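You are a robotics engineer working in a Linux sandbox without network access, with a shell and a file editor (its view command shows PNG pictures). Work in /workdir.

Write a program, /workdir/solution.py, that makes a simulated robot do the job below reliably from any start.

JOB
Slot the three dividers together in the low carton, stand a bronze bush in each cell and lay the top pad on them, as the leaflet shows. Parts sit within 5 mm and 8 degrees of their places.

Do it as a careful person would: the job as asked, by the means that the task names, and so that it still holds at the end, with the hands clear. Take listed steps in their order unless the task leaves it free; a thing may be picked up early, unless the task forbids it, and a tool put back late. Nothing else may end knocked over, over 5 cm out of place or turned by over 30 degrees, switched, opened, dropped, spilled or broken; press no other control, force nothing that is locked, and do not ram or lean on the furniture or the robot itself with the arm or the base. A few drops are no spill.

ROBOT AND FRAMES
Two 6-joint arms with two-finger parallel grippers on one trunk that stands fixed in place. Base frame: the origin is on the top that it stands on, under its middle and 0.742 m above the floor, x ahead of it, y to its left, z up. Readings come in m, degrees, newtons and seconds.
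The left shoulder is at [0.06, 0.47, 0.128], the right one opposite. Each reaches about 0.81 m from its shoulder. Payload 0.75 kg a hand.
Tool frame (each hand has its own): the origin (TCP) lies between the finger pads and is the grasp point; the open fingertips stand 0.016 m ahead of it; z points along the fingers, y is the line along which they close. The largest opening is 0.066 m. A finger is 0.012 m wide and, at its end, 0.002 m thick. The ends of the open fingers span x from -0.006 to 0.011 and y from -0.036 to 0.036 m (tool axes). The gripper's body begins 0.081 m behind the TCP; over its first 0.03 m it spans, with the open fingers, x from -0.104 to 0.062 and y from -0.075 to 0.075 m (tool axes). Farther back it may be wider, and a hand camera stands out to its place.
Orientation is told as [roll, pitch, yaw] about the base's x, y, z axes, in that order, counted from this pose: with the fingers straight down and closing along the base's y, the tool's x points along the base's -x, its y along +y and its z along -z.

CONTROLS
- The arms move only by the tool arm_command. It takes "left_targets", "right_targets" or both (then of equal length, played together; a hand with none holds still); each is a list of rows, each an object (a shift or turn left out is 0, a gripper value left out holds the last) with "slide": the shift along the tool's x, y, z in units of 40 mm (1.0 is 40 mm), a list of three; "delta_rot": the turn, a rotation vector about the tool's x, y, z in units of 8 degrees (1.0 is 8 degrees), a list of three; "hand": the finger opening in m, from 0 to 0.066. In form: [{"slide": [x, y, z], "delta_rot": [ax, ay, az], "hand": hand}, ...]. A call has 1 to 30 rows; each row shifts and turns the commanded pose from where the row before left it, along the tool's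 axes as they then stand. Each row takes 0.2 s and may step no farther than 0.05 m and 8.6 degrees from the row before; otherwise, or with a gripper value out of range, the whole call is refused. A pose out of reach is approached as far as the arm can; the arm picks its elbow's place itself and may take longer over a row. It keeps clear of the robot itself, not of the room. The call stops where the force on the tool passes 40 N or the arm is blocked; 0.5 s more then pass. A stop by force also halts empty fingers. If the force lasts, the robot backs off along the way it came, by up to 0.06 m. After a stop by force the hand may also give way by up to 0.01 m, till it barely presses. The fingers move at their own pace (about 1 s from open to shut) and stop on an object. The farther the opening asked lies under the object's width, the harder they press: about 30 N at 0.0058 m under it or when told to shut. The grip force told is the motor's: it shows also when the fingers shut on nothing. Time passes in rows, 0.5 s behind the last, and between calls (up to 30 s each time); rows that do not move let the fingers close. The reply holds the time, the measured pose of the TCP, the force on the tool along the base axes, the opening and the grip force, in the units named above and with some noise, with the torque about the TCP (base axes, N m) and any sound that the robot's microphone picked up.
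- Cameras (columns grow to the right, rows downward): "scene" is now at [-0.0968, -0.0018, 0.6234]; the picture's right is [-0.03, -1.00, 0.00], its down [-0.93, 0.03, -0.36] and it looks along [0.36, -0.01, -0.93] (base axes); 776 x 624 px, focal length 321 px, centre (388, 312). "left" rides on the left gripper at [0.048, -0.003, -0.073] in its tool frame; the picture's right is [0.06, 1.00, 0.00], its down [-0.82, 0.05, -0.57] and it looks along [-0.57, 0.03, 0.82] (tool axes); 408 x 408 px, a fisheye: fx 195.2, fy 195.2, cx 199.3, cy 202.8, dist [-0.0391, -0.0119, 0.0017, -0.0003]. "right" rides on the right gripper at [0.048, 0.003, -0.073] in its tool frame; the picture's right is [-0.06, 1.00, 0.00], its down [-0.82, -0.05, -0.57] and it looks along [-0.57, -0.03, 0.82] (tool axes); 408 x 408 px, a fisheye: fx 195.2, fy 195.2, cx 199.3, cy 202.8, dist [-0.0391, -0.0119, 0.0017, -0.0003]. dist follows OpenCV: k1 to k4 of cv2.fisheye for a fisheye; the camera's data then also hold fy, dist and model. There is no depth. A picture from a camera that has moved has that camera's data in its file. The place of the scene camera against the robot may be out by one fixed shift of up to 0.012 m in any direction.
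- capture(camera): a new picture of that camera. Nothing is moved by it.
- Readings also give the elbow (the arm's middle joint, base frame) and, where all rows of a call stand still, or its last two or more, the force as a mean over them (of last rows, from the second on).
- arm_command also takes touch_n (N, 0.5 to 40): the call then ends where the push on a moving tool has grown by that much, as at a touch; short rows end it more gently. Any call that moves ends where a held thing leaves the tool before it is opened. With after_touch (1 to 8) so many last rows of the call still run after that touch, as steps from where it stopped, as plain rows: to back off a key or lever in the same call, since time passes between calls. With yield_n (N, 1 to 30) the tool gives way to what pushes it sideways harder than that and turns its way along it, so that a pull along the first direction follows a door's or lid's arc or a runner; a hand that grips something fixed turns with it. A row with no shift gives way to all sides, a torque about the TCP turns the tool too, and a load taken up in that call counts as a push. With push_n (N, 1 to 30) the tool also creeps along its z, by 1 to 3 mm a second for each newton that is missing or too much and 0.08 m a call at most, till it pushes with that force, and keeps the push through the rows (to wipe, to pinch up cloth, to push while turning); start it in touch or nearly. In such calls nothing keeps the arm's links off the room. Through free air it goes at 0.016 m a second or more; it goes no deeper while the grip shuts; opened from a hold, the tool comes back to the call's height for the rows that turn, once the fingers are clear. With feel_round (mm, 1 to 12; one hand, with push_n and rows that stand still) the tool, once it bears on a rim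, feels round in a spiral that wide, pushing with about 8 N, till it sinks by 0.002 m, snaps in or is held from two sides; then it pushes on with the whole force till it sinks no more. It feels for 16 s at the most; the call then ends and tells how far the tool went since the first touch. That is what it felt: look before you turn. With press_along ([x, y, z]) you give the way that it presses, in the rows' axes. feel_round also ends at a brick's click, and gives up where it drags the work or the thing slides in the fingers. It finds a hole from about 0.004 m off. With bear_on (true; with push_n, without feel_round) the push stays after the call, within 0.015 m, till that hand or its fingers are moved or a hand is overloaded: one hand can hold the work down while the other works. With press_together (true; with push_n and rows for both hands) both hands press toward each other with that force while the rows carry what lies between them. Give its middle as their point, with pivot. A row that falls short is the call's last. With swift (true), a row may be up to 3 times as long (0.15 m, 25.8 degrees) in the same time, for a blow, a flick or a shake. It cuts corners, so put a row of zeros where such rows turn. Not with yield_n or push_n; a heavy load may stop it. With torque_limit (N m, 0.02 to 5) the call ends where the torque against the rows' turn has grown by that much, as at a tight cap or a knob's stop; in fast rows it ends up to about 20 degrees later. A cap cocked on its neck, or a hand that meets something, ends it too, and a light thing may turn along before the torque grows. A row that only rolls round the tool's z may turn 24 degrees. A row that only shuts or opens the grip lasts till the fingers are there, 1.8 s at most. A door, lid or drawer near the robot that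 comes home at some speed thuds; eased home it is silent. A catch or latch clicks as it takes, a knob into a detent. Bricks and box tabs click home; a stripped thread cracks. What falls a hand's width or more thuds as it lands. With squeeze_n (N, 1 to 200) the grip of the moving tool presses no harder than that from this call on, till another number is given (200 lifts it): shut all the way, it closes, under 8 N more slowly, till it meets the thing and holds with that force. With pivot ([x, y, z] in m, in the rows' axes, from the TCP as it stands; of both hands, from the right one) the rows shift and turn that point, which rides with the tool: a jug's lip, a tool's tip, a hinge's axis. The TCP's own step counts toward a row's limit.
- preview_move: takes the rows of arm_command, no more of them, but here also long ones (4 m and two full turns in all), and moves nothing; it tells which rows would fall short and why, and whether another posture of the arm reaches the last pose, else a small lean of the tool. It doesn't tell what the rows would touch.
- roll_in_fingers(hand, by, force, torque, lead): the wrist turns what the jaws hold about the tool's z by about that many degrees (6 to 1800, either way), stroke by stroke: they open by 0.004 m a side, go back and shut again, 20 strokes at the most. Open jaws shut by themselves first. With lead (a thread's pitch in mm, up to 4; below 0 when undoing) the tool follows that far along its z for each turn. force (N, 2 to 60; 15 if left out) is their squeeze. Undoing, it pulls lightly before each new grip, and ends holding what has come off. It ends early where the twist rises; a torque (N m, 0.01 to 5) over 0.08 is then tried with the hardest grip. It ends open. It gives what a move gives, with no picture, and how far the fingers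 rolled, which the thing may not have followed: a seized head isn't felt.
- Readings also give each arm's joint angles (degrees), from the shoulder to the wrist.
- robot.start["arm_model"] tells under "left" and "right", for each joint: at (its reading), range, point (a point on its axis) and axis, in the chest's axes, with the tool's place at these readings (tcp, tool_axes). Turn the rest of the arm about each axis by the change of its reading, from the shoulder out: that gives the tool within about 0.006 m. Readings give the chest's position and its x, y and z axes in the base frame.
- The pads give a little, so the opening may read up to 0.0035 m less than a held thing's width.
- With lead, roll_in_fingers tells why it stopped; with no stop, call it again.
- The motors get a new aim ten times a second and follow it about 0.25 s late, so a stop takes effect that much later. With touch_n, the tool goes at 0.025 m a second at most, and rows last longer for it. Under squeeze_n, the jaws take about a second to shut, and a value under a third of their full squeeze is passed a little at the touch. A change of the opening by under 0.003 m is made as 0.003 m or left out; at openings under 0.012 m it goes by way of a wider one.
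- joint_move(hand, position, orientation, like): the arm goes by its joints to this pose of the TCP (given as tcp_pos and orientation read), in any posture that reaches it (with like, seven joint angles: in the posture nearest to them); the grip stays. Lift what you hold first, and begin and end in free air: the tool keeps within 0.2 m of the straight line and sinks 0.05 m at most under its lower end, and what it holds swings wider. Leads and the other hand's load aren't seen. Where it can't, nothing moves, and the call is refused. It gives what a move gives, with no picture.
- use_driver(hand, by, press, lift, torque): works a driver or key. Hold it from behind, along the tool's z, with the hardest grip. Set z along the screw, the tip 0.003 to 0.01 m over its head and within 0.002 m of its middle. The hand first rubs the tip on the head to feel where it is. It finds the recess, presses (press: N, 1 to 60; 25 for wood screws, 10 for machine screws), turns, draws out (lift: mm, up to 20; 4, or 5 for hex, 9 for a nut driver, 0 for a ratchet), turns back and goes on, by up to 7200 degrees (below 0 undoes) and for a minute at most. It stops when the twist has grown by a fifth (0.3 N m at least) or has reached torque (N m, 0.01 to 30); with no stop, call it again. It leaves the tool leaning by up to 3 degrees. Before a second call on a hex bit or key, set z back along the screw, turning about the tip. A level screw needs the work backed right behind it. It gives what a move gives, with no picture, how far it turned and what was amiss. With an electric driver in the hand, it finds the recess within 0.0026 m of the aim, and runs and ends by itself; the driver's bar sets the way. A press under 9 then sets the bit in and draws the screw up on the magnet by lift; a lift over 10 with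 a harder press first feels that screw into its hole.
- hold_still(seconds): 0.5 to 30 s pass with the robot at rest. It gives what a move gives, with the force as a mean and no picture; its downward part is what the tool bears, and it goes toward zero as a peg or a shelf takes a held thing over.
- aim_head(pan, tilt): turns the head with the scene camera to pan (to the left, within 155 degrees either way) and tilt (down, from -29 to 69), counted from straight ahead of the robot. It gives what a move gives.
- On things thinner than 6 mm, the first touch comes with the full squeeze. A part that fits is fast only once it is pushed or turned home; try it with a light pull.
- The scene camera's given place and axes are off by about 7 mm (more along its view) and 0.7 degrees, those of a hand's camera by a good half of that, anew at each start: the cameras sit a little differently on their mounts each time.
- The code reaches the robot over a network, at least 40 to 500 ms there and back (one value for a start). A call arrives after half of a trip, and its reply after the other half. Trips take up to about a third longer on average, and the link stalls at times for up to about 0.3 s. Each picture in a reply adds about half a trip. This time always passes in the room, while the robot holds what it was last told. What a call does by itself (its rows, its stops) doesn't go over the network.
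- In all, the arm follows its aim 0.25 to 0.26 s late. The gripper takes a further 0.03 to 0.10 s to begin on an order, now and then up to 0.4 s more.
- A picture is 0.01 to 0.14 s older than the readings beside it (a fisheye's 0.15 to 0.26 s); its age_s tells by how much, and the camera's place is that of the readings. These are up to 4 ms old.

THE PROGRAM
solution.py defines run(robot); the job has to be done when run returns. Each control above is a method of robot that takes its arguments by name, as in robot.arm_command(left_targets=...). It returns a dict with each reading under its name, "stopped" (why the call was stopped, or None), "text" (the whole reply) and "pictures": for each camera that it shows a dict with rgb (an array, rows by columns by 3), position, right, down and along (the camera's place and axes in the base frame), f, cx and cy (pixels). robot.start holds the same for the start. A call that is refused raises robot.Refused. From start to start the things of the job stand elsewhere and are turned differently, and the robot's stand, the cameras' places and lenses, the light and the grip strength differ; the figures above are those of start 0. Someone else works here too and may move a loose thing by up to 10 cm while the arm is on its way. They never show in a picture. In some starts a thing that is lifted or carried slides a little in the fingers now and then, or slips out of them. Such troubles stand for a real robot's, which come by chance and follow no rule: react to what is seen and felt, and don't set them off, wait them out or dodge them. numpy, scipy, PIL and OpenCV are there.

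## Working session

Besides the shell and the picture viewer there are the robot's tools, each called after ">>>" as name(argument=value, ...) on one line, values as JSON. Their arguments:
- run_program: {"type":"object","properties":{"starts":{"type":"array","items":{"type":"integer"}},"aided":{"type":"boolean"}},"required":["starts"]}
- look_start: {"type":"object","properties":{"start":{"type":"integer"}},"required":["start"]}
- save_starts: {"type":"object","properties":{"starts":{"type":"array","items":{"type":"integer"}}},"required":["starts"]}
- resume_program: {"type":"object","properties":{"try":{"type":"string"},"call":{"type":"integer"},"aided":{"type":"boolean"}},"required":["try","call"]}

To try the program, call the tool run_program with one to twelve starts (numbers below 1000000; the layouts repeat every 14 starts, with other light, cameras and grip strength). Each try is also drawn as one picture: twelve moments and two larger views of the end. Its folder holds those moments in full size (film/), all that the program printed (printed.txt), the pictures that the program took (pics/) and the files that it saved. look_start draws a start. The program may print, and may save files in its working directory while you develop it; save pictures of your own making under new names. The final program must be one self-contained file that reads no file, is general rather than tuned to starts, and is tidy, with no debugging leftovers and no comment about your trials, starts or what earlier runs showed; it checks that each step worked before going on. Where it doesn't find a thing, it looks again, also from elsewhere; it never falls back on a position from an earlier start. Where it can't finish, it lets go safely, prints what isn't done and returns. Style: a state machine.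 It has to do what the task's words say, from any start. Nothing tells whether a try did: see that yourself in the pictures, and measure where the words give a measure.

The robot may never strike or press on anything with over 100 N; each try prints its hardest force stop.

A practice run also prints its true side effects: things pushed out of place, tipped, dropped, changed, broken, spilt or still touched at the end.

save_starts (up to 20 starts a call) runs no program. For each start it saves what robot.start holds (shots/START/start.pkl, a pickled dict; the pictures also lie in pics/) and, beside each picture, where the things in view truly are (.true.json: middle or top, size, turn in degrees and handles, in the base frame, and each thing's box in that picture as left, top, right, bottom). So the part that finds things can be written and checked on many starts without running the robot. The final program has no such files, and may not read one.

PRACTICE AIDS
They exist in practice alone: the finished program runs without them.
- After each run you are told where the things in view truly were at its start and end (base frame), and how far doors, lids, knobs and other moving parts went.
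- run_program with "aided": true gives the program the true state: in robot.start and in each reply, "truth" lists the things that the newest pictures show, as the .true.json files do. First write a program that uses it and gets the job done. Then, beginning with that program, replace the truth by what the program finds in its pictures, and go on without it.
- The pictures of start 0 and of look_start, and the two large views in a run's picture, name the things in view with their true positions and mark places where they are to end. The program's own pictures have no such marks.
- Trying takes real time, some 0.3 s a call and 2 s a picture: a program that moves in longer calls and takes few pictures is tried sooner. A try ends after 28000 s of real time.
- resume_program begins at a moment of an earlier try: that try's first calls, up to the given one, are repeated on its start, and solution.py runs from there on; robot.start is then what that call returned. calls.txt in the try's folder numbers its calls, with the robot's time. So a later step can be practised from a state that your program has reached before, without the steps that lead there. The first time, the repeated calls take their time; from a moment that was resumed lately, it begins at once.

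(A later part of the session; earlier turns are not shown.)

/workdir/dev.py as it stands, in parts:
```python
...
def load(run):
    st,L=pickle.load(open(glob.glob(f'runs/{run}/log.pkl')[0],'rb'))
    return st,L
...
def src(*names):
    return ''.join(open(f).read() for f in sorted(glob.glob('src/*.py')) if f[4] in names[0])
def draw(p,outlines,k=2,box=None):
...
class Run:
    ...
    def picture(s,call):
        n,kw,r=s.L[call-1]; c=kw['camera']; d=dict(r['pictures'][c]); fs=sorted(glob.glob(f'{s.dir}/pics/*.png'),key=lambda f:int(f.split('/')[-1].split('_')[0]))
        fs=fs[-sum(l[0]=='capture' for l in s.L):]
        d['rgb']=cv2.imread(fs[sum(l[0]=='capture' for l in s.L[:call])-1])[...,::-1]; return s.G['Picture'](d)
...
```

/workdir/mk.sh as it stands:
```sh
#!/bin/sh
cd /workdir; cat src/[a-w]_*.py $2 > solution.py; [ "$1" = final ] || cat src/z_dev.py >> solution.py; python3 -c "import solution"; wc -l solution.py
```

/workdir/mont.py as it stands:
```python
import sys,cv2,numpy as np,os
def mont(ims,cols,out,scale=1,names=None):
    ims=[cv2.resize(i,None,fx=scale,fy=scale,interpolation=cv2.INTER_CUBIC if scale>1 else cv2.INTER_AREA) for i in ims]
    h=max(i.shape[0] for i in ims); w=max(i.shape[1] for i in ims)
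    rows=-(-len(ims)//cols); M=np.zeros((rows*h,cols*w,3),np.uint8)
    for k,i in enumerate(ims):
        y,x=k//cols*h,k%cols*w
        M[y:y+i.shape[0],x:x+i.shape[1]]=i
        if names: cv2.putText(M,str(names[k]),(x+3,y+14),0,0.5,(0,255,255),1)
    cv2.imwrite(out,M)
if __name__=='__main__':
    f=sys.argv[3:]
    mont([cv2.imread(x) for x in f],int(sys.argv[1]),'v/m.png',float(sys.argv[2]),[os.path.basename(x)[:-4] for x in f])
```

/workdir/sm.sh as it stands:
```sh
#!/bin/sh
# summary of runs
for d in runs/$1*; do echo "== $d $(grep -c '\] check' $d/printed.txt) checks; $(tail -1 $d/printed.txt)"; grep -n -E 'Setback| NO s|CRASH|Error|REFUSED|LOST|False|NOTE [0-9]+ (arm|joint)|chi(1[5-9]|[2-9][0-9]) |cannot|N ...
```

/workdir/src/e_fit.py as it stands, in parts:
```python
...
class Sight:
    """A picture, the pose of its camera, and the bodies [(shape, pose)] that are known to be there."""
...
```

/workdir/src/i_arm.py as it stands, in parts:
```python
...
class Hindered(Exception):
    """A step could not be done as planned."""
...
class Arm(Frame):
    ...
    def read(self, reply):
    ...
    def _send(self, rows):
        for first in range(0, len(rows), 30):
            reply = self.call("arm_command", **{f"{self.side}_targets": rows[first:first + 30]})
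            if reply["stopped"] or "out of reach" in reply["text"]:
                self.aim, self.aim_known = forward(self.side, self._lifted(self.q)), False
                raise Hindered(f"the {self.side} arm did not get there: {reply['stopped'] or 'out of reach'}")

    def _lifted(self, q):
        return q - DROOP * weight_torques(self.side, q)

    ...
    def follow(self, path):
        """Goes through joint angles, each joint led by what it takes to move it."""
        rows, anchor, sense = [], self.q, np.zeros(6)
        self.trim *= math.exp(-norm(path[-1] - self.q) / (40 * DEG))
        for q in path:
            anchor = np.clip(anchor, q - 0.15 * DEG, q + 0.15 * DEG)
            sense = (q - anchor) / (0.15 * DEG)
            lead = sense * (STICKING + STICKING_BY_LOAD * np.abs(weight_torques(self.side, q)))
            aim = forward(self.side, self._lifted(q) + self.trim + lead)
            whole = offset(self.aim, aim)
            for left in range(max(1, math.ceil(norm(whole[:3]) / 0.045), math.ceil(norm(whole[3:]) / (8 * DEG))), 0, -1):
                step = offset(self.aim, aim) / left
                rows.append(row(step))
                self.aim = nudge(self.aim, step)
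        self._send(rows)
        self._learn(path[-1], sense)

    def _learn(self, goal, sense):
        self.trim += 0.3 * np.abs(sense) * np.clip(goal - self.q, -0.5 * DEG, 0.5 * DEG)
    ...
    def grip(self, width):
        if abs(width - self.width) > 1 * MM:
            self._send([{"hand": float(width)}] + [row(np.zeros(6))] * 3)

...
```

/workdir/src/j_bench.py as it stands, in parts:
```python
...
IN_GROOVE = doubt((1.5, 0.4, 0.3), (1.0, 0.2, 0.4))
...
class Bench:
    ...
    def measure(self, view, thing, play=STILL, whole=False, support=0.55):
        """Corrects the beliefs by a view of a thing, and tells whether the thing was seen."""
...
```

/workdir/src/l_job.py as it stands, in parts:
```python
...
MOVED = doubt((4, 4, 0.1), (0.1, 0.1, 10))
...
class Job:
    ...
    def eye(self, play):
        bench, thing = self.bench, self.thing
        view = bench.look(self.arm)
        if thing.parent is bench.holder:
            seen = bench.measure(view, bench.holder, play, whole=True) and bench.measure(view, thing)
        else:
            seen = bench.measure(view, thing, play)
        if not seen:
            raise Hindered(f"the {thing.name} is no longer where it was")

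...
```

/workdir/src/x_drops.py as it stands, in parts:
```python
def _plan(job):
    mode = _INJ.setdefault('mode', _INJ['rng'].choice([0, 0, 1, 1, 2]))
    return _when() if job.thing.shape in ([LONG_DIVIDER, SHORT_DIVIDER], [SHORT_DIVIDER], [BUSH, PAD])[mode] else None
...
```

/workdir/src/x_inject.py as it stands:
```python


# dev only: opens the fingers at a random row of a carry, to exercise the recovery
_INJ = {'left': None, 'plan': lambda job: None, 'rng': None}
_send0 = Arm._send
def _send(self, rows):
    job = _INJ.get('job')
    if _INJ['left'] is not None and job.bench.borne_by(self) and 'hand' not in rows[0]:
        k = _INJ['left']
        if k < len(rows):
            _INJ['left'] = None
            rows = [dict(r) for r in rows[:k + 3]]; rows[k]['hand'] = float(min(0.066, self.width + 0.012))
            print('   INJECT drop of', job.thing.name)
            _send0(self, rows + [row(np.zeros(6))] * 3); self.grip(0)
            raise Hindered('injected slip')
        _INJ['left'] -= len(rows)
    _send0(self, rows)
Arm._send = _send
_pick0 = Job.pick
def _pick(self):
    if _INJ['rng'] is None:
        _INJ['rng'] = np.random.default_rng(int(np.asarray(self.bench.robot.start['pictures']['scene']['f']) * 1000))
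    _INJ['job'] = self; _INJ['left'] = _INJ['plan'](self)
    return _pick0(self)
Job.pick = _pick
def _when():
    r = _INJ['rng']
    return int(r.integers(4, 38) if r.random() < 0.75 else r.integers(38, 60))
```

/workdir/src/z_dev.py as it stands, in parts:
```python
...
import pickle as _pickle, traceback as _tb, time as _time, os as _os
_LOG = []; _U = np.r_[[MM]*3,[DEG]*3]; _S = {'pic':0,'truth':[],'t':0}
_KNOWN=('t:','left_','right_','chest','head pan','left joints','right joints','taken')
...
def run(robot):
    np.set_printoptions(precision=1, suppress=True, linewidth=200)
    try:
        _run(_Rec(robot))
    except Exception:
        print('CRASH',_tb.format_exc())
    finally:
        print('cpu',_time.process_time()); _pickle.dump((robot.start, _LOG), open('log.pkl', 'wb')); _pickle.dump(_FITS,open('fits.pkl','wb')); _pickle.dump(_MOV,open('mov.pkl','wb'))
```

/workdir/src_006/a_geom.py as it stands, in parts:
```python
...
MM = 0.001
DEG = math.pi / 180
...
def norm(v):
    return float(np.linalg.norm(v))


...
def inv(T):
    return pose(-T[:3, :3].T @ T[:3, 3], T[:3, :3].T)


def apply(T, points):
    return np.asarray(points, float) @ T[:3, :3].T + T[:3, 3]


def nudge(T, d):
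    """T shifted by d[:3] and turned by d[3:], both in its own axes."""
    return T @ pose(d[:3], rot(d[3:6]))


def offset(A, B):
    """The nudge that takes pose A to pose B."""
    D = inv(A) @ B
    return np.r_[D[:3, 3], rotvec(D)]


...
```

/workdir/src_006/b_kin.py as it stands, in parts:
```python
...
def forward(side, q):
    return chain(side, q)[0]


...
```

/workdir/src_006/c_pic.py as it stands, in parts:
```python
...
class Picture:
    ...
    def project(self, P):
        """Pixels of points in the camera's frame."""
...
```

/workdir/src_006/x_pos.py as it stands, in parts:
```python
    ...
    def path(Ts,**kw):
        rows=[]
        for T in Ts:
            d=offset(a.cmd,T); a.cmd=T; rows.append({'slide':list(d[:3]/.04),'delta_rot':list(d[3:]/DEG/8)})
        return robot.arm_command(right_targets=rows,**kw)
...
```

View /workdir/v/m.png

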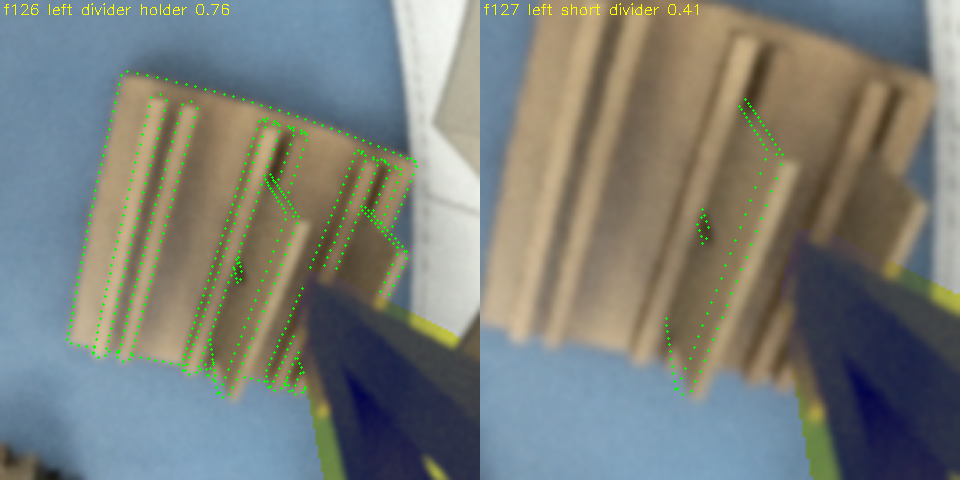

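```bash
cd /workdir && python3 - <<'E'
import re
def sub(f,a,b,c=1):
    s=open(f).read(); assert a in s,(f,a); open(f,'w').write(s.replace(a,b,c))
sub('src/x_inject.py',"""self.grip(0)
            raise""","""self.grip(0)
            self.aim_known = False
            for r in whole[:k + 2:-1]: self.aim = self.aim @ inv(nudge(np.eye(4), np.r_[np.multiply(r['slide'], .04), np.multiply(r['delta_rot'], 8 * DEG)]))
            raise""")
sub('src/x_inject.py',"            rows = [dict(r)","            whole = rows; rows = [dict(r)")
sub('src/i_arm.py',"""        self._send(rows)
        self._learn""","""        self._send(rows)
        if norm(offset(forward(self.side, path[-1]), forward(self.side, self.q))[:3]) > 20 * MM:
            self._lose_aim("it is held back")
        self._learn""")
sub('src/i_arm.py',"""                self.aim, self.aim_known = forward(self.side, self._lifted(self.q)), False
                raise Hindered(f"the {self.side} arm did not get there: {reply['stopped'] or 'out of reach'}")
""","""                self._lose_aim(reply["stopped"] or "out of reach")

    def _lose_aim(self, reason):
        self.aim, self.aim_known = forward(self.side, self._lifted(self.q)), False
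        raise Hindered(f"the {self.side} arm did not get there: {reason}")
""")
sub('src/z_dev.py',"_LOG = [];","""import builtins as _bi
_OUT = []
def print(*a): _OUT.append(' '.join(map(str, a)))
_LOG = [];""")
sub('src/z_dev.py',"        print('cpu',_time.process_time());","""        print('cpu',round(_time.process_time())); open('dev.txt','w').write('\\n'.join(_OUT)+'\\n')
        _x=[l[:110] for l in _OUT if l.startswith(('Setback','CRASH','Done','Not done','cpu','   DROPPED'))]; _bi.print('\\n'.join(_x if len(_x)<9 else _x[:5]+[f'...{len(_x)}']+_x[-3:]))
       """)
sub('sm.sh','printed.txt','dev.txt',9)
sub('src/l_job.py',"bench.measure(view, bench.holder, play, whole=True) and bench.measure(view, thing)","bench.measure(view, bench.holder, play, whole=True) and bench.measure(view, thing, IN_GROOVE * (play is MOVED))")
sub('src/x_drops.py',"choice([0, 0, 1, 1, 2])","choice([0, 0, 0, 1, 1, 2])")
sub('src/x_inject.py',"int(r.integers(4, 38) if r.random() < 0.75 else r.integers(38, 60))","int(r.integers(8, 32) if r.random() < 0.9 else r.integers(32, 50))")
E
./mk.sh dev "src/x_inject.py src/x_drops.py"; tail -5 src/z_dev.py
```

```text
1833 solution.py
        print('CRASH',_tb.format_exc())
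    finally:
        print('cpu',round(_time.process_time())); open('dev.txt','w').write('\n'.join(_OUT)+'\n')
        _x=[l[:110] for l in _OUT if l.startswith(('Setback','CRASH','Done','Not done','cpu','   DROPPED'))]; _bi.print('\n'.join(_x if len(_x)<9 else _x[:5]+[f'...{len(_x)}']+_x[-3:]))
        _pickle.dump((robot.start, _LOG), open('log.pkl', 'wb')); _pickle.dump(_FITS,open('fits.pkl','wb')); _pickle.dump(_MOV,open('mov.pkl','wb'))
```

>>> run_program(starts=[112,113,114,115,116,117,118,119,120,121,122,123], aided=true)

```text
start 112: the program ran to its end; ended at 380 s after 213 calls; force stops 0; side effects: none; picture: runs/012_start112/film.png
truly, at the start (base frame, m): long divider middle [0.148, -0.224, 0.03], turned 124.0 degrees; short divider middle [0.115, -0.247, 0.03], turned 124.0 degrees; short divider middle [0.082, -0.269, 0.03], turned 124.0 degrees; bronze bush middle [0.238, -0.059, 0.009], turned -15.0 degrees; bronze bush middle [0.156, 0.248, 0.009], turned -73.0 degrees; bronze bush middle [0.152, 0.324, 0.009], turned -128.0 degrees; bronze bush middle [0.229, 0.189, 0.009], turned 153.0 degrees; bronze bush middle [0.251, 0.073, 0.009], turned -118.0 degrees; bronze bush middle [0.024, 0.336, 0.009], turned -105.0 degrees; top pad middle [0.025, 0.128, 0.007], turned -129.0 degrees; low carton middle [0.132, -0.037, 0.026], turned 92.0 degrees; divider holder middle [0.115, -0.247, 0.006], turned 124.0 degrees
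truly, at the end (base frame, m): long divider middle [0.132, -0.037, 0.024], turned 112.0 degrees; short divider middle [0.187, -0.145, -0.004], turned 163.0 degrees; short divider middle [0.084, -0.261, 0.02], turned 124.0 degrees; bronze bush middle [0.238, -0.059, 0.009], turned -15.0 degrees; bronze bush middle [0.156, 0.248, 0.009], turned -73.0 degrees; bronze bush middle [0.152, 0.324, 0.009], turned -128.0 degrees; bronze bush middle [0.229, 0.189, 0.009], turned 153.0 degrees; bronze bush middle [0.251, 0.073, 0.009], turned -118.0 degrees; bronze bush middle [0.024, 0.336, 0.009], turned -105.0 degrees; top pad middle [0.025, 0.128, 0.007], turned -129.0 degrees; divider holder middle [0.115, -0.247, 0.006], turned 124.0 degrees
Setback: injected slip.
   DROPPED long divider [131. -34.  75.] [([0.132, -0.037, 0.024], 0)]
Setback: injected slip.
   DROPPED short divider [ 135. -105.   92.] [([0.187, -0.145, -0.004], 90), ([0.082, -0.27, 0.03], 0)]
Setback: injected slip.
   DROPPED short divider [  92. -216.   98.] [([0.187, -0.145, -0.004], 90), ([0.084, -0.261, 0.02], 90)]
cpu 27

start 113: the program ran to its end; ended at 405 s after 241 calls; force stops 0; side effects: none; picture: runs/012_start113/film.png
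truly, at the start (base frame, m): long divider middle [0.228, -0.104, 0.03], turned 100.0 degrees; short divider middle [0.188, -0.111, 0.03], turned 100.0 degrees; short divider middle [0.149, -0.117, 0.03], turned 100.0 degrees; bronze bush middle [0.301, -0.096, 0.009], turned 38.0 degrees; bronze bush middle [0.339, 0.18, 0.009], turned 105.0 degrees; bronze bush middle [0.011, 0.305, 0.009], turned -54.0 degrees; bronze bush middle [0.317, 0.024, 0.009], turned -33.0 degrees; bronze bush middle [0.254, 0.337, 0.009], turned -82.0 degrees; bronze bush middle [0.079, 0.199, 0.009], turned -160.0 degrees; top pad middle [0.218, 0.2, 0.007], turned 23.0 degrees; divider holder middle [0.188, -0.111, 0.006], turned 100.0 degrees; low carton middle [0.187, 0.061, 0.026], turned 92.0 degrees
truly, at the end (base frame, m): long divider middle [0.177, 0.061, 0.023], turned 105.0 degrees; short divider middle [0.219, -0.062, 0.02], turned 100.0 degrees; short divider middle [0.194, 0.042, 0.028], turned 15.0 degrees; bronze bush middle [0.301, -0.096, 0.009], turned 38.0 degrees; bronze bush middle [0.339, 0.18, 0.009], turned 105.0 degrees; bronze bush middle [0.011, 0.305, 0.009], turned -54.0 degrees; bronze bush middle [0.317, 0.024, 0.009], turned -33.0 degrees; bronze bush middle [0.254, 0.337, 0.009], turned -82.0 degrees; bronze bush middle [0.079, 0.199, 0.009], turned -160.0 degrees; top pad middle [0.218, 0.2, 0.007], turned 23.0 degrees; divider holder middle [0.189, -0.111, 0.006], turned 99.0 degrees; low carton middle [0.187, 0.061, 0.026], turned 92.0 degrees
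Setback: injected slip.
   DROPPED long divider [202.  57.  56.] [([0.185, 0.061, 0.024], 1)]
Setback: injected slip.
   DROPPED short divider [201.  34.  81.] [([0.189, -0.111, 0.03], 0), ([0.194, 0.042, 0.028], 90)]
Setback: injected slip.
   DROPPED short divider [213. -31.  97.] [([0.219, -0.062, 0.02], 90), ([0.194, 0.042, 0.028], 90)]
cpu 30

start 114: the program ran to its end; ended at 440 s after 214 calls; force stops 0; side effects: none; picture: runs/012_start114/film.png
truly, at the start (base frame, m): long divider middle [0.207, -0.189, 0.03], turned 88.0 degrees; short divider middle [0.167, -0.187, 0.03], turned 88.0 degrees; short divider middle [0.127, -0.186, 0.03], turned 88.0 degrees; bronze bush middle [0.219, 0.093, 0.009], turned -60.0 degrees; bronze bush middle [0.134, 0.276, 0.009], turned -60.0 degrees; bronze bush middle [0.294, 0.229, 0.009], turned 47.0 degrees; bronze bush middle [0.259, -0.083, 0.009], turned 49.0 degrees; bronze bush middle [0.146, 0.185, 0.009], turned -140.0 degrees; bronze bush middle [0.211, 0.267, 0.009], turned 99.0 degrees; top pad middle [-0.102, 0.31, 0.007], turned 126.0 degrees; divider holder middle [0.167, -0.187, 0.006], turned 88.0 degrees; low carton middle [0.115, 0.07, 0.026], turned 84.0 degrees
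truly, at the end (base frame, m): long divider middle [0.193, -0.058, 0.018], turned 95.0 degrees; short divider middle [0.19, -0.196, 0.02], turned 88.0 degrees; short divider middle [0.162, -0.003, 0.029], turned -109.0 degrees; bronze bush middle [0.219, 0.093, 0.009], turned -60.0 degrees; bronze bush middle [0.134, 0.276, 0.009], turned -60.0 degrees; bronze bush middle [0.294, 0.229, 0.009], turned 47.0 degrees; bronze bush middle [0.259, -0.083, 0.009], turned 49.0 degrees; bronze bush middle [0.146, 0.185, 0.009], turned -140.0 degrees; bronze bush middle [0.211, 0.267, 0.009], turned 99.0 degrees; top pad middle [-0.102, 0.31, 0.007], turned 126.0 degrees; divider holder middle [0.167, -0.188, 0.006], turned 88.0 degrees
Setback: injected slip.
   DROPPED long divider [166.   3.  99.] [([0.192, -0.058, 0.018], 0)]
Setback: injected slip.
   DROPPED short divider [ 165. -163.   92.] [([0.19, -0.196, 0.02], 90), ([0.127, -0.186, 0.03], 0)]
Setback: injected slip.
   DROPPED short divider [126.  43. 104.] [([0.19, -0.196, 0.02], 90), ([0.162, -0.003, 0.029], 90)]
cpu 29

start 115: the program ran to its end; ended at 377 s after 237 calls; force stops 0; side effects: none; picture: runs/012_start115/film.png
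truly, at the start (base frame, m): long divider middle [0.253, -0.225, 0.035], turned 78.0 degrees; short divider middle [0.213, -0.217, 0.035], turned 78.0 degrees; short divider middle [0.174, -0.208, 0.035], turned 78.0 degrees; bronze bush middle [0.045, 0.089, 0.014], turned 154.0 degrees; bronze bush middle [0.326, 0.109, 0.014], turned -152.0 degrees; bronze bush middle [0.101, 0.194, 0.014], turned 155.0 degrees; bronze bush middle [0.207, -0.101, 0.014], turned 44.0 degrees; bronze bush middle [0.132, 0.271, 0.014], turned 105.0 degrees; bronze bush middle [0.241, 0.008, 0.014], turned -172.0 degrees; top pad middle [0.248, 0.25, 0.012], turned -19.0 degrees; low carton middle [0.14, 0.057, 0.031], turned 87.0 degrees; divider holder middle [0.213, -0.217, 0.011], turned 78.0 degrees
truly, at the end (base frame, m): long divider middle [0.14, 0.058, 0.029], turned 87.0 degrees; short divider middle [0.141, 0.077, 0.029], turned 2.0 degrees; short divider middle [0.124, -0.109, 0.001], turned 152.0 degrees; bronze bush middle [0.045, 0.089, 0.014], turned 154.0 degrees; bronze bush middle [0.326, 0.109, 0.014], turned -152.0 degrees; bronze bush middle [0.101, 0.194, 0.014], turned 155.0 degrees; bronze bush middle [0.212, -0.096, 0.014], turned 44.0 degrees; bronze bush middle [0.132, 0.271, 0.014], turned 105.0 degrees; bronze bush middle [0.241, 0.008, 0.014], turned -172.0 degrees; top pad middle [0.248, 0.25, 0.012], turned -19.0 degrees; divider holder middle [0.213, -0.217, 0.011], turned 78.0 degrees
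Setback: injected slip.
   DROPPED short divider [176. -29. 105.] [([0.214, -0.217, 0.035], 0), ([0.124, -0.109, 0.001], 90)]
Setback: injected slip.
   DROPPED short divider [146.  89.  65.] [([0.141, 0.077, 0.029], 0), ([0.124, -0.109, 0.001], 90)]
cpu 32

start 116: the program ran to its end; ended at 368 s after 223 calls; force stops 0; side effects: none; picture: runs/012_start116/film.png
truly, at the start (base frame, m): long divider middle [0.283, -0.237, 0.028], turned 107.0 degrees; short divider middle [0.245, -0.249, 0.028], turned 107.0 degrees; short divider middle [0.206, -0.261, 0.028], turned 107.0 degrees; bronze bush middle [0.312, -0.104, 0.007], turned -87.0 degrees; bronze bush middle [0.259, 0.095, 0.007], turned 81.0 degrees; bronze bush middle [0.21, 0.321, 0.007], turned 18.0 degrees; bronze bush middle [0.299, -0.008, 0.007], turned 168.0 degrees; bronze bush middle [0.109, 0.164, 0.007], turned -26.0 degrees; bronze bush middle [0.201, 0.404, 0.007], turned -175.0 degrees; top pad middle [0.007, 0.158, 0.005], turned -110.0 degrees; divider holder middle [0.245, -0.249, 0.004], turned 107.0 degrees; low carton middle [0.171, -0.028, 0.024], turned 92.0 degrees
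truly, at the end (base frame, m): long divider middle [0.171, -0.029, 0.022], turned 92.0 degrees; short divider middle [0.282, -0.141, -0.006], turned 144.0 degrees; short divider middle [0.214, -0.164, 0.0], turned 56.0 degrees; bronze bush middle [0.316, -0.066, 0.007], turned 83.0 degrees; bronze bush middle [0.259, 0.095, 0.007], turned 81.0 degrees; bronze bush middle [0.21, 0.321, 0.007], turned 18.0 degrees; bronze bush middle [0.299, -0.008, 0.007], turned 168.0 degrees; bronze bush middle [0.109, 0.164, 0.007], turned -26.0 degrees; bronze bush middle [0.201, 0.404, 0.007], turned -175.0 degrees; top pad middle [0.007, 0.158, 0.005], turned -110.0 degrees; divider holder middle [0.246, -0.248, 0.004], turned 107.0 degrees
Setback: injected slip.
   DROPPED short divider [ 238. -121.   84.] [([0.247, -0.116, 0.027], 90), ([0.207, -0.261, 0.028], 0)]
Setback: injected slip.
   DROPPED short divider [217. -83.  97.] [([0.282, -0.141, -0.006], 90), ([0.214, -0.164, 0.0], 82)]
cpu 28

start 117: the program ran to its end; ended at 359 s after 209 calls; force stops 0; side effects: none; picture: runs/012_start117/film.png
truly, at the start (base frame, m): long divider middle [0.097, -0.238, 0.027], turned 117.0 degrees; short divider middle [0.061, -0.256, 0.027], turned 117.0 degrees; short divider middle [0.025, -0.274, 0.027], turned 117.0 degrees; bronze bush middle [0.253, 0.135, 0.006], turned -84.0 degrees; bronze bush middle [0.203, 0.339, 0.006], turned 62.0 degrees; bronze bush middle [-0.019, 0.298, 0.006], turned 159.0 degrees; bronze bush middle [0.13, 0.259, 0.006], turned -61.0 degrees; bronze bush middle [0.257, -0.072, 0.006], turned -91.0 degrees; bronze bush middle [0.216, 0.05, 0.006], turned 41.0 degrees; top pad middle [0.103, 0.13, 0.004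], turned -160.0 degrees; low carton middle [0.124, -0.011, 0.023], turned 86.0 degrees; divider holder middle [0.061, -0.256, 0.003], turned 117.0 degrees
truly, at the end (base frame, m): long divider middle [0.115, -0.127, 0.024], turned 113.0 degrees; short divider middle [0.063, -0.26, 0.027], turned 117.0 degrees; short divider middle [0.049, -0.157, 0.015], turned 75.0 degrees; bronze bush middle [0.253, 0.135, 0.006], turned -84.0 degrees; bronze bush middle [0.203, 0.339, 0.006], turned 62.0 degrees; bronze bush middle [-0.019, 0.298, 0.006], turned 159.0 degrees; bronze bush middle [0.13, 0.259, 0.006], turned -61.0 degrees; bronze bush middle [0.257, -0.072, 0.006], turned -91.0 degrees; bronze bush middle [0.216, 0.05, 0.006], turned 41.0 degrees; top pad middle [0.103, 0.13, 0.004], turned -160.0 degrees; divider holder middle [0.061, -0.256, 0.003], turned 117.0 degrees
Setback: injected slip.
   DROPPED long divider [127. -71.  93.] [([0.115, -0.127, 0.024], 10)]
Setback: injected slip.
   DROPPED short divider [  73. -238.   84.] [([0.063, -0.26, 0.027], 1), ([0.025, -0.274, 0.027], 0)]
Setback: injected slip.
   DROPPED short divider [ 89. -74. 104.] [([0.063, -0.26, 0.027], 0), ([0.049, -0.157, 0.015], 0)]
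cpu 26

start 118: the program ran to its end; ended at 445 s after 220 calls; force stops 0; side effects: none; picture: runs/012_start118/film.png
truly, at the start (base frame, m): long divider middle [0.212, -0.182, 0.034], turned 104.0 degrees; short divider middle [0.173, -0.192, 0.034], turned 104.0 degrees; short divider middle [0.135, -0.201, 0.034], turned 104.0 degrees; bronze bush middle [0.279, 0.078, 0.013], turned 23.0 degrees; bronze bush middle [0.191, 0.279, 0.013], turned -178.0 degrees; bronze bush middle [0.205, 0.386, 0.013], turned -43.0 degrees; bronze bush middle [0.235, 0.19, 0.013], turned 146.0 degrees; bronze bush middle [0.071, 0.086, 0.013], turned 170.0 degrees; bronze bush middle [0.261, -0.008, 0.013], turned 101.0 degrees; top pad middle [0.004, 0.14, 0.011], turned 106.0 degrees; divider holder middle [0.173, -0.192, 0.01], turned 104.0 degrees; low carton middle [0.128, -0.017, 0.03], turned 91.0 degrees
truly, at the end (base frame, m): long divider middle [0.131, -0.017, 0.028], turned 110.0 degrees; short divider middle [0.174, -0.196, 0.034], turned 104.0 degrees; short divider middle [0.125, 0.001, 0.028], turned 19.0 degrees; bronze bush middle [0.279, 0.078, 0.013], turned 23.0 degrees; bronze bush middle [0.191, 0.279, 0.013], turned -178.0 degrees; bronze bush middle [0.205, 0.386, 0.013], turned -43.0 degrees; bronze bush middle [0.235, 0.19, 0.013], turned 146.0 degrees; bronze bush middle [0.071, 0.086, 0.013], turned 170.0 degrees; bronze bush middle [0.261, -0.008, 0.013], turned 101.0 degrees; top pad middle [0.004, 0.14, 0.011], turned 106.0 degrees; divider holder middle [0.173, -0.192, 0.01], turned 104.0 degrees
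Setback: injected slip.
   DROPPED long divider [137.  -9.  79.] [([0.131, -0.016, 0.028], 1)]
Setback: injected slip.
   DROPPED short divider [ 183. -168.   89.] [([0.174, -0.196, 0.034], 1), ([0.134, -0.201, 0.034], 0)]
Setback: injected slip.
   DROPPED short divider [138.   8.  76.] [([0.174, -0.196, 0.034], 0), ([0.125, 0.001, 0.028], 1)]
cpu 27

start 119: the program ran to its end; ended at 379 s after 215 calls; force stops 0; side effects: none; picture: runs/012_start119/film.png
truly, at the start (base frame, m): long divider middle [0.15, -0.305, 0.031], turned 78.0 degrees; short divider middle [0.111, -0.297, 0.031], turned 78.0 degrees; short divider middle [0.072, -0.289, 0.031], turned 78.0 degrees; bronze bush middle [0.207, 0.279, 0.01], turned -19.0 degrees; bronze bush middle [0.069, 0.177, 0.01], turned -52.0 degrees; bronze bush middle [0.186, 0.148, 0.01], turned -36.0 degrees; bronze bush middle [0.104, 0.096, 0.01], turned -46.0 degrees; bronze bush middle [0.161, -0.136, 0.01], turned 170.0 degrees; bronze bush middle [0.199, 0.376, 0.01], turned -124.0 degrees; top pad middle [0.05, 0.273, 0.008], turned -21.0 degrees; low carton middle [0.105, -0.032, 0.027], turned 95.0 degrees; divider holder middle [0.111, -0.297, 0.007], turned 78.0 degrees
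truly, at the end (base frame, m): long divider middle [0.106, -0.031, 0.025], turned 95.0 degrees; short divider middle [0.109, -0.159, 0.019], turned 48.0 degrees; short divider middle [0.042, -0.231, 0.004], turned 73.0 degrees; bronze bush middle [0.207, 0.279, 0.01], turned -19.0 degrees; bronze bush middle [0.069, 0.177, 0.01], turned -52.0 degrees; bronze bush middle [0.186, 0.148, 0.01], turned -36.0 degrees; bronze bush middle [0.104, 0.096, 0.01], turned -46.0 degrees; bronze bush middle [0.161, -0.136, 0.01], turned 170.0 degrees; bronze bush middle [0.199, 0.376, 0.01], turned -124.0 degrees; top pad middle [0.05, 0.273, 0.008], turned -21.0 degrees; divider holder middle [0.11, -0.297, 0.007], turned 78.0 degrees
Setback: injected slip.
   DROPPED short divider [119. -92.  94.] [([0.109, -0.159, 0.019], 0), ([0.071, -0.289, 0.031], 0)]
Setback: injected slip.
   DROPPED short divider [  86. -179.  111.] [([0.109, -0.159, 0.019], 0), ([0.042, -0.231, 0.004], 106)]
cpu 28

start 120: the program ran to its end; ended at 385 s after 214 calls; force stops 0; side effects: none; picture: runs/012_start120/film.png
truly, at the start (base frame, m): long divider middle [0.211, -0.321, 0.032], turned 55.0 degrees; short divider middle [0.178, -0.298, 0.032], turned 55.0 degrees; short divider middle [0.146, -0.275, 0.032], turned 55.0 degrees; bronze bush middle [-0.094, 0.332, 0.011], turned -131.0 degrees; bronze bush middle [0.229, 0.368, 0.011], turned 167.0 degrees; bronze bush middle [0.124, 0.303, 0.011], turned -103.0 degrees; bronze bush middle [0.187, 0.186, 0.011], turned 164.0 degrees; bronze bush middle [0.105, 0.198, 0.011], turned -144.0 degrees; bronze bush middle [0.161, 0.101, 0.011], turned 176.0 degrees; top pad middle [-0.1, 0.243, 0.009], turned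 -8.0 degrees; low carton middle [0.126, -0.016, 0.028], turned 91.0 degrees; divider holder middle [0.178, -0.298, 0.008], turned 55.0 degrees
truly, at the end (base frame, m): long divider middle [0.226, -0.111, -0.002], turned 92.0 degrees; short divider middle [0.093, -0.152, -0.002], turned -179.0 degrees; short divider middle [0.142, -0.189, 0.02], turned 43.0 degrees; bronze bush middle [-0.094, 0.332, 0.011], turned -131.0 degrees; bronze bush middle [0.229, 0.368, 0.011], turned 167.0 degrees; bronze bush middle [0.124, 0.303, 0.011], turned -103.0 degrees; bronze bush middle [0.187, 0.186, 0.011], turned 164.0 degrees; bronze bush middle [0.105, 0.198, 0.011], turned -144.0 degrees; bronze bush middle [0.161, 0.101, 0.011], turned 176.0 degrees; top pad middle [-0.1, 0.243, 0.009], turned -8.0 degrees; divider holder middle [0.178, -0.298, 0.008], turned 55.0 degrees
Setback: injected slip.
   DROPPED long divider [154. -43.  90.] [([0.198, -0.112, 0.02], 0)]
Setback: injected slip.
   DROPPED short divider [ 149. -114.  102.] [([0.178, -0.298, 0.032], 0), ([0.142, -0.189, 0.02], 1)]
Setback: injected slip.
   DROPPED short divider [160. -47. 100.] [([0.093, -0.152, -0.002], 90), ([0.142, -0.189, 0.02], 1)]
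cpu 25

start 121: the program ran to its end; ended at 427 s after 211 calls; force stops 0; side effects: none; picture: runs/012_start121/film.png
truly, at the start (base frame, m): long divider middle [0.103, -0.276, 0.036], turned 93.0 degrees; short divider middle [0.063, -0.278, 0.036], turned 93.0 degrees; short divider middle [0.024, -0.28, 0.036], turned 93.0 degrees; bronze bush middle [0.066, -0.123, 0.015], turned 143.0 degrees; bronze bush middle [0.148, -0.165, 0.015], turned -16.0 degrees; bronze bush middle [0.15, 0.351, 0.015], turned -168.0 degrees; bronze bush middle [0.231, 0.248, 0.015], turned 101.0 degrees; bronze bush middle [-0.099, 0.164, 0.015], turned -65.0 degrees; bronze bush middle [0.139, 0.242, 0.015], turned -160.0 degrees; top pad middle [0.085, 0.15, 0.013], turned -3.0 degrees; low carton middle [0.126, 0.009, 0.032], turned 90.0 degrees; divider holder middle [0.063, -0.278, 0.012], turned 93.0 degrees
truly, at the end (base frame, m): long divider middle [0.108, -0.24, 0.048], turned 95.0 degrees; short divider middle [0.12, -0.092, 0.014], turned -1.0 degrees; short divider middle [0.126, -0.02, 0.029], turned 28.0 degrees; bronze bush middle [0.063, -0.121, 0.014], turned 143.0 degrees; bronze bush middle [0.148, -0.165, 0.015], turned -16.0 degrees; bronze bush middle [0.15, 0.351, 0.015], turned -168.0 degrees; bronze bush middle [0.231, 0.248, 0.015], turned 101.0 degrees; bronze bush middle [-0.099, 0.164, 0.015], turned -65.0 degrees; bronze bush middle [0.139, 0.242, 0.015], turned -160.0 degrees; top pad middle [0.085, 0.15, 0.013], turned -3.0 degrees; divider holder middle [0.063, -0.278, 0.012], turned 93.0 degrees
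Setback: injected slip.
   DROPPED long divider [ 114. -188.  114.] [([0.108, -0.24, 0.048], 0)]
Setback: injected slip.
   DROPPED short divider [127. -15.  77.] [([0.063, -0.278, 0.036], 0), ([0.126, -0.02, 0.029], 22)]
Setback: injected slip.
   DROPPED short divider [110. -33. 108.] [([0.12, -0.092, 0.014], 90), ([0.126, -0.02, 0.029], 22)]
cpu 26

start 122: the program ran to its end; ended at 327 s after 191 calls; force stops 0; side effects: none; picture: runs/012_start122/film.png
truly, at the start (base frame, m): long divider middle [0.191, 0.283, 0.028], turned -109.0 degrees; short divider middle [0.228, 0.27, 0.028], turned -109.0 degrees; short divider middle [0.266, 0.258, 0.028], turned -109.0 degrees; bronze bush middle [0.122, -0.087, 0.007], turned 61.0 degrees; bronze bush middle [0.266, -0.002, 0.007], turned 3.0 degrees; bronze bush middle [-0.034, -0.108, 0.007], turned 82.0 degrees; bronze bush middle [0.011, -0.194, 0.007], turned -179.0 degrees; bronze bush middle [0.056, -0.328, 0.007], turned 101.0 degrees; bronze bush middle [0.204, -0.219, 0.007], turned 173.0 degrees; top pad middle [0.11, -0.23, 0.005], turned -80.0 degrees; leaflet middle [0.482, 0.145, 0.125], turned -86.0 degrees; divider holder middle [0.228, 0.27, 0.004], turned -109.0 degrees; low carton middle [0.142, 0.052, 0.024], turned -91.0 degrees
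truly, at the end (base frame, m): long divider middle [0.16, 0.293, 0.002], turned -109.0 degrees; short divider middle [0.251, 0.227, 0.018], turned -106.0 degrees; short divider middle [0.304, 0.163, -0.006], turned -117.0 degrees; bronze bush middle [0.122, -0.087, 0.007], turned 61.0 degrees; bronze bush middle [0.266, -0.002, 0.007], turned 3.0 degrees; bronze bush middle [-0.034, -0.108, 0.007], turned 82.0 degrees; bronze bush middle [0.011, -0.194, 0.007], turned -179.0 degrees; bronze bush middle [0.056, -0.328, 0.007], turned 101.0 degrees; bronze bush middle [0.204, -0.219, 0.007], turned 173.0 degrees; top pad middle [0.11, -0.23, 0.005], turned -80.0 degrees; divider holder middle [0.229, 0.271, 0.004], turned -109.0 degrees; leaflet middle [0.482, 0.145, 0.125], turned -86.0 degrees
Setback: injected slip.
   DROPPED long divider [188. 281.  82.] [([0.163, 0.292, 0.006], 122)]
Setback: injected slip.
   DROPPED short divider [259. 169.  90.] [([0.229, 0.27, 0.028], 0), ([0.304, 0.163, -0.006], 90)]
Setback: injected slip.
   DROPPED short divider [229. 215.  86.] [([0.251, 0.227, 0.018], 90), ([0.304, 0.163, -0.006], 90)]
cpu 25

start 123: the program ran to its end; ended at 1165 s after 584 calls; force stops 0; side effects: none; picture: runs/012_start123/film.png
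truly, at the start (base frame, m): long divider middle [0.158, -0.259, 0.029], turned 80.0 degrees; short divider middle [0.119, -0.251, 0.029], turned 80.0 degrees; short divider middle [0.08, -0.244, 0.029], turned 80.0 degrees; bronze bush middle [0.315, 0.215, 0.008], turned -115.0 degrees; bronze bush middle [0.127, 0.242, 0.008], turned 74.0 degrees; bronze bush middle [0.21, 0.342, 0.008], turned -57.0 degrees; bronze bush middle [0.243, -0.063, 0.008], turned 18.0 degrees; bronze bush middle [0.187, 0.038, 0.008], turned 159.0 degrees; bronze bush middle [0.25, 0.103, 0.008], turned -130.0 degrees; top pad middle [-0.017, 0.13, 0.006], turned 42.0 degrees; low carton middle [0.103, -0.091, 0.025], turned 83.0 degrees; divider holder middle [0.119, -0.251, 0.005], turned 80.0 degrees
truly, at the end (base frame, m): long divider middle [0.101, -0.091, 0.023], turned 81.0 degrees; short divider middle [0.098, -0.11, 0.023], turned -6.0 degrees; short divider middle [0.104, -0.072, 0.023], turned -9.0 degrees; bronze bush middle [0.247, 0.241, 0.018], turned 161.0 degrees; bronze bush middle [0.13, 0.242, 0.018], turned -21.0 degrees; bronze bush middle [0.26, 0.304, 0.018], turned 126.0 degrees; bronze bush middle [0.29, -0.042, 0.008], turned 29.0 degrees; bronze bush middle [0.185, 0.037, 0.018], turned -114.0 degrees; bronze bush middle [0.085, -0.104, 0.072], turned 177.0 degrees; top pad middle [-0.016, 0.132, 0.006], turned 42.0 degrees; divider holder middle [0.119, -0.251, 0.005], turned 79.0 degrees
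Setback: injected slip.
   DROPPED bush [146. -80. 114.] [([0.315, 0.215, 0.008], 90), ([0.127, 0.242, 0.008], 90), ([0.21, 0.342, 0.0
Setback: injected slip.
   DROPPED bush [123. 242.  87.] [([0.315, 0.215, 0.008], 90), ([0.13, 0.242, 0.018], 0), ([0.21, 0.342, 0.008
Setback: injected slip.
...15
Setback: injected slip.
   DROPPED top pad [-18. 121.  87.] [([-0.016, 0.132, 0.006], 0)]
cpu 82
```

```bash
cd /workdir && cat > hd.py <<'E'
from dev import *
exec(src('abcdefghijk'))
def cases():
    out=[]
    for f in sorted(glob.glob('runs/*/hunts.pkl')):
        run=f.split('/')[1]
        for i,h in enumerate(pickle.load(open(f,'rb'))): out.append((run,i,h))
    return out
def sights(run,h):
    R=Run(run,globals()); S=[]
    bodies=[(globals()[n],T) for n,T in h['bodies']]
    for u,T,c in h['views']:
        p=R.picture(c); p.usable=cv2.imdecode(u,0); S.append(Sight(p,T,bodies))
    return S,bodies
def crop(s,c,outl=[],size=300,half=0.085):
    P=apply(s.to_camera,c); uv=s.picture.project(P); h=int(min(200,s.picture.focal[0]*half/norm(P)))
    uv=np.clip(uv,h,np.array(s.picture.usable.shape[::-1])-h).astype(int)
    return draw(s.picture,outl,size/2/h,(*(uv-h),*(uv+h)))
def unknown(h):
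    known=[apply(T,Z*0.024*(n!='BUSH')*(n!='PAD')+Z*.013*(n=='PAD')) for n,T in h['bodies'] if n==h['shape']]
    return [t for t in h['truth'] if all(norm(k-t['centre'])>0.022 for k in known)]
if __name__=='__main__':
    import sys
    C=cases()
    if len(sys.argv)==1:
        for k,(run,i,h) in enumerate(C): print(k,run,i,h['name'],len(h['views']),[(t['centre'],t['tilt']) for t in unknown(h)][:3])
    else:
        ims=[]
        for k in sys.argv[1:]:
            run,i,h=C[int(k)]; S,_=sights(run,h); t=min(unknown(h),key=lambda t:norm(t['centre']-h['last'][:3,3]))
            r=[crop(s,t['centre'],size=230) for s in S][:7]; ims+=r+[r[0]*0]*(7-len(r))
        mont(ims,7,'v/m.png')
E
python3 hd.py; python3 hd.py 4 5 22 23 24
```

```text
0 011_start100 0 short divider 6 [([0.169, -0.193, 0.027], 0)]
1 011_start101 0 short divider 8 [([0.154, -0.057, 0.022], 0)]
2 011_start102 0 short divider 9 [([0.172, -0.047, 0.024], 0)]
3 011_start103 0 long divider 7 [([0.117, -0.01, 0.019], 22)]
4 011_start104 0 long divider 7 [([0.127, -0.018, 0.026], 1)]
5 011_start105 0 long divider 7 [([0.137, -0.041, 0.051], 60)]
6 011_start105 1 short divider 5 []
7 011_start105 2 short divider 5 [([0.088, -0.299, 0.02], 90), ([0.058, -0.183, -0.004], 90)]
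8 011_start107 0 short divider 6 [([0.022, -0.285, 0.031], 1)]
9 011_start107 1 short divider 7 [([0.127, -0.03, 0.025], 38), ([0.022, -0.285, 0.031], 0)]
10 011_start108 0 long divider 8 [([0.143, 0.052, 0.026], 0)]
11 011_start109 0 short divider 6 [([0.119, -0.251, 0.035], 1)]
12 011_start109 1 short divider 6 [([0.122, -0.235, 0.035], 0), ([0.079, -0.245, 0.035], 0)]
13 011_start110 0 bush 8 [([0.16, 0.125, 0.009], 90)]
14 011_start110 1 bush 7 [([0.16, 0.125, 0.009], 90), ([0.098, -0.045, 0.025], 180)]
15 011_start110 2 bush 5 [([0.16, 0.125, 0.009], 90), ([0.098, -0.045, 0.025], 180), ([0.244, 0.092, 0.019], 0)]
16 011_start110 3 bush 7 [([0.16, 0.125, 0.009], 90), ([0.098, -0.086, 0.025], 0), ([0.098, -0.045, 0.025], 180)]
17 011_start110 4 bush 8 [([0.092, -0.007, 0.025], 180), ([0.16, 0.125, 0.009], 90), ([0.097, -0.087, 0.025], 0)]
18 011_start111 0 short divider 7 [([0.119, -0.047, 0.025], 2)]
19 011_start111 1 short divider 7 [([0.119, -0.047, 0.025], 1), ([0.123, -0.009, 0.025], 0)]
20 012_start112 0 long divider 7 [([0.132, -0.037, 0.024], 0)]
21 012_start112 1 short divider 7 [([0.187, -0.145, -0.004], 90)]
22 012_start112 2 short divider 6 [([0.187, -0.145, -0.004], 90), ([0.084, -0.261, 0.02], 90)]
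23 012_start113 0 long divider 9 [([0.185, 0.061, 0.024], 1)]
24 012_start113 1 short divider 9 [([0.194, 0.042, 0.028], 90)]
25 012_start113 2 short divider 9 [([0.219, -0.062, 0.02], 90), ([0.194, 0.042, 0.028], 90)]
26 012_start114 0 long divider 9 [([0.192, -0.058, 0.018], 0)]
27 012_start114 1 short divider 8 [([0.19, -0.196, 0.02], 90)]
28 012_start114 2 short divider 7 [([0.19, -0.196, 0.02], 90), ([0.162, -0.003, 0.029], 90)]
29 012_start115 0 short divider 9 [([0.124, -0.109, 0.001], 90)]
30 012_start115 1 short divider 7 [([0.141, 0.077, 0.029], 0), ([0.124, -0.109, 0.001], 90)]
31 012_start116 0 short divider 8 [([0.247, -0.116, 0.027], 90)]
32 012_start116 1 short divider 8 [([0.282, -0.141, -0.006], 90), ([0.214, -0.164, 0.0], 82)]
33 012_start117 0 long divider 8 [([0.115, -0.127, 0.024], 10)]
34 012_start117 1 short divider 6 [([0.063, -0.26, 0.027], 1)]
35 012_start117 2 short divider 8 [([0.063, -0.26, 0.027], 0), ([0.049, -0.157, 0.015], 0)]
36 012_start118 0 long divider 7 [([0.131, -0.016, 0.028], 1)]
37 012_start118 1 short divider 6 [([0.174, -0.196, 0.034], 1)]
38 012_start118 2 short divider 7 [([0.174, -0.196, 0.034], 0), ([0.125, 0.001, 0.028], 1)]
39 012_start119 0 short divider 7 [([0.109, -0.159, 0.019], 0)]
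40 012_start119 1 short divider 6 [([0.109, -0.159, 0.019], 0), ([0.042, -0.231, 0.004], 106)]
41 012_start120 0 long divider 8 [([0.198, -0.112, 0.02], 0)]
42 012_start120 1 short divider 7 [([0.142, -0.189, 0.02], 1)]
43 012_start120 2 short divider 9 [([0.093, -0.152, -0.002], 90), ([0.142, -0.189, 0.02], 1)]
44 012_start121 0 long divider 6 [([0.108, -0.24, 0.048], 0)]
45 012_start121 1 short divider 7 [([0.126, -0.02, 0.029], 22)]
46 012_start121 2 short divider 7 [([0.12, -0.092, 0.014], 90), ([0.126, -0.02, 0.029], 22)]
47 012_start122 0 long divider 6 [([0.163, 0.292, 0.006], 122)]
48 012_start122 1 short divider 6 [([0.304, 0.163, -0.006], 90)]
49 012_start122 2 short divider 6 [([0.251, 0.227, 0.018], 90), ([0.304, 0.163, -0.006], 90)]
50 012_start123 0 bush 7 [([0.29, -0.042, 0.008], 90)]
51 012_start123 1 bush 6 [([0.13, 0.242, 0.018], 0), ([0.29, -0.042, 0.008], 90)]
52 012_start123 2 bush 6 [([0.13, 0.242, 0.018], 0), ([0.26, 0.303, 0.018], 0), ([0.29, -0.042, 0.008], 90)]
53 012_start123 3 bush 7 [([0.13, 0.242, 0.018], 0), ([0.26, 0.303, 0.018], 0), ([0.29, -0.042, 0.008], 90)]
54 012_start123 4 bush 9 [([0.13, 0.242, 0.018], 0), ([0.26, 0.303, 0.018], 0), ([0.29, -0.042, 0.008], 90)]
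55 012_start123 5 bush 6 [([0.247, 0.241, 0.018], 0), ([0.13, 0.242, 0.018], 0), ([0.26, 0.304, 0.018], 0)]
56 012_start123 6 top pad 5 [([-0.016, 0.132, 0.006], 0)]
```

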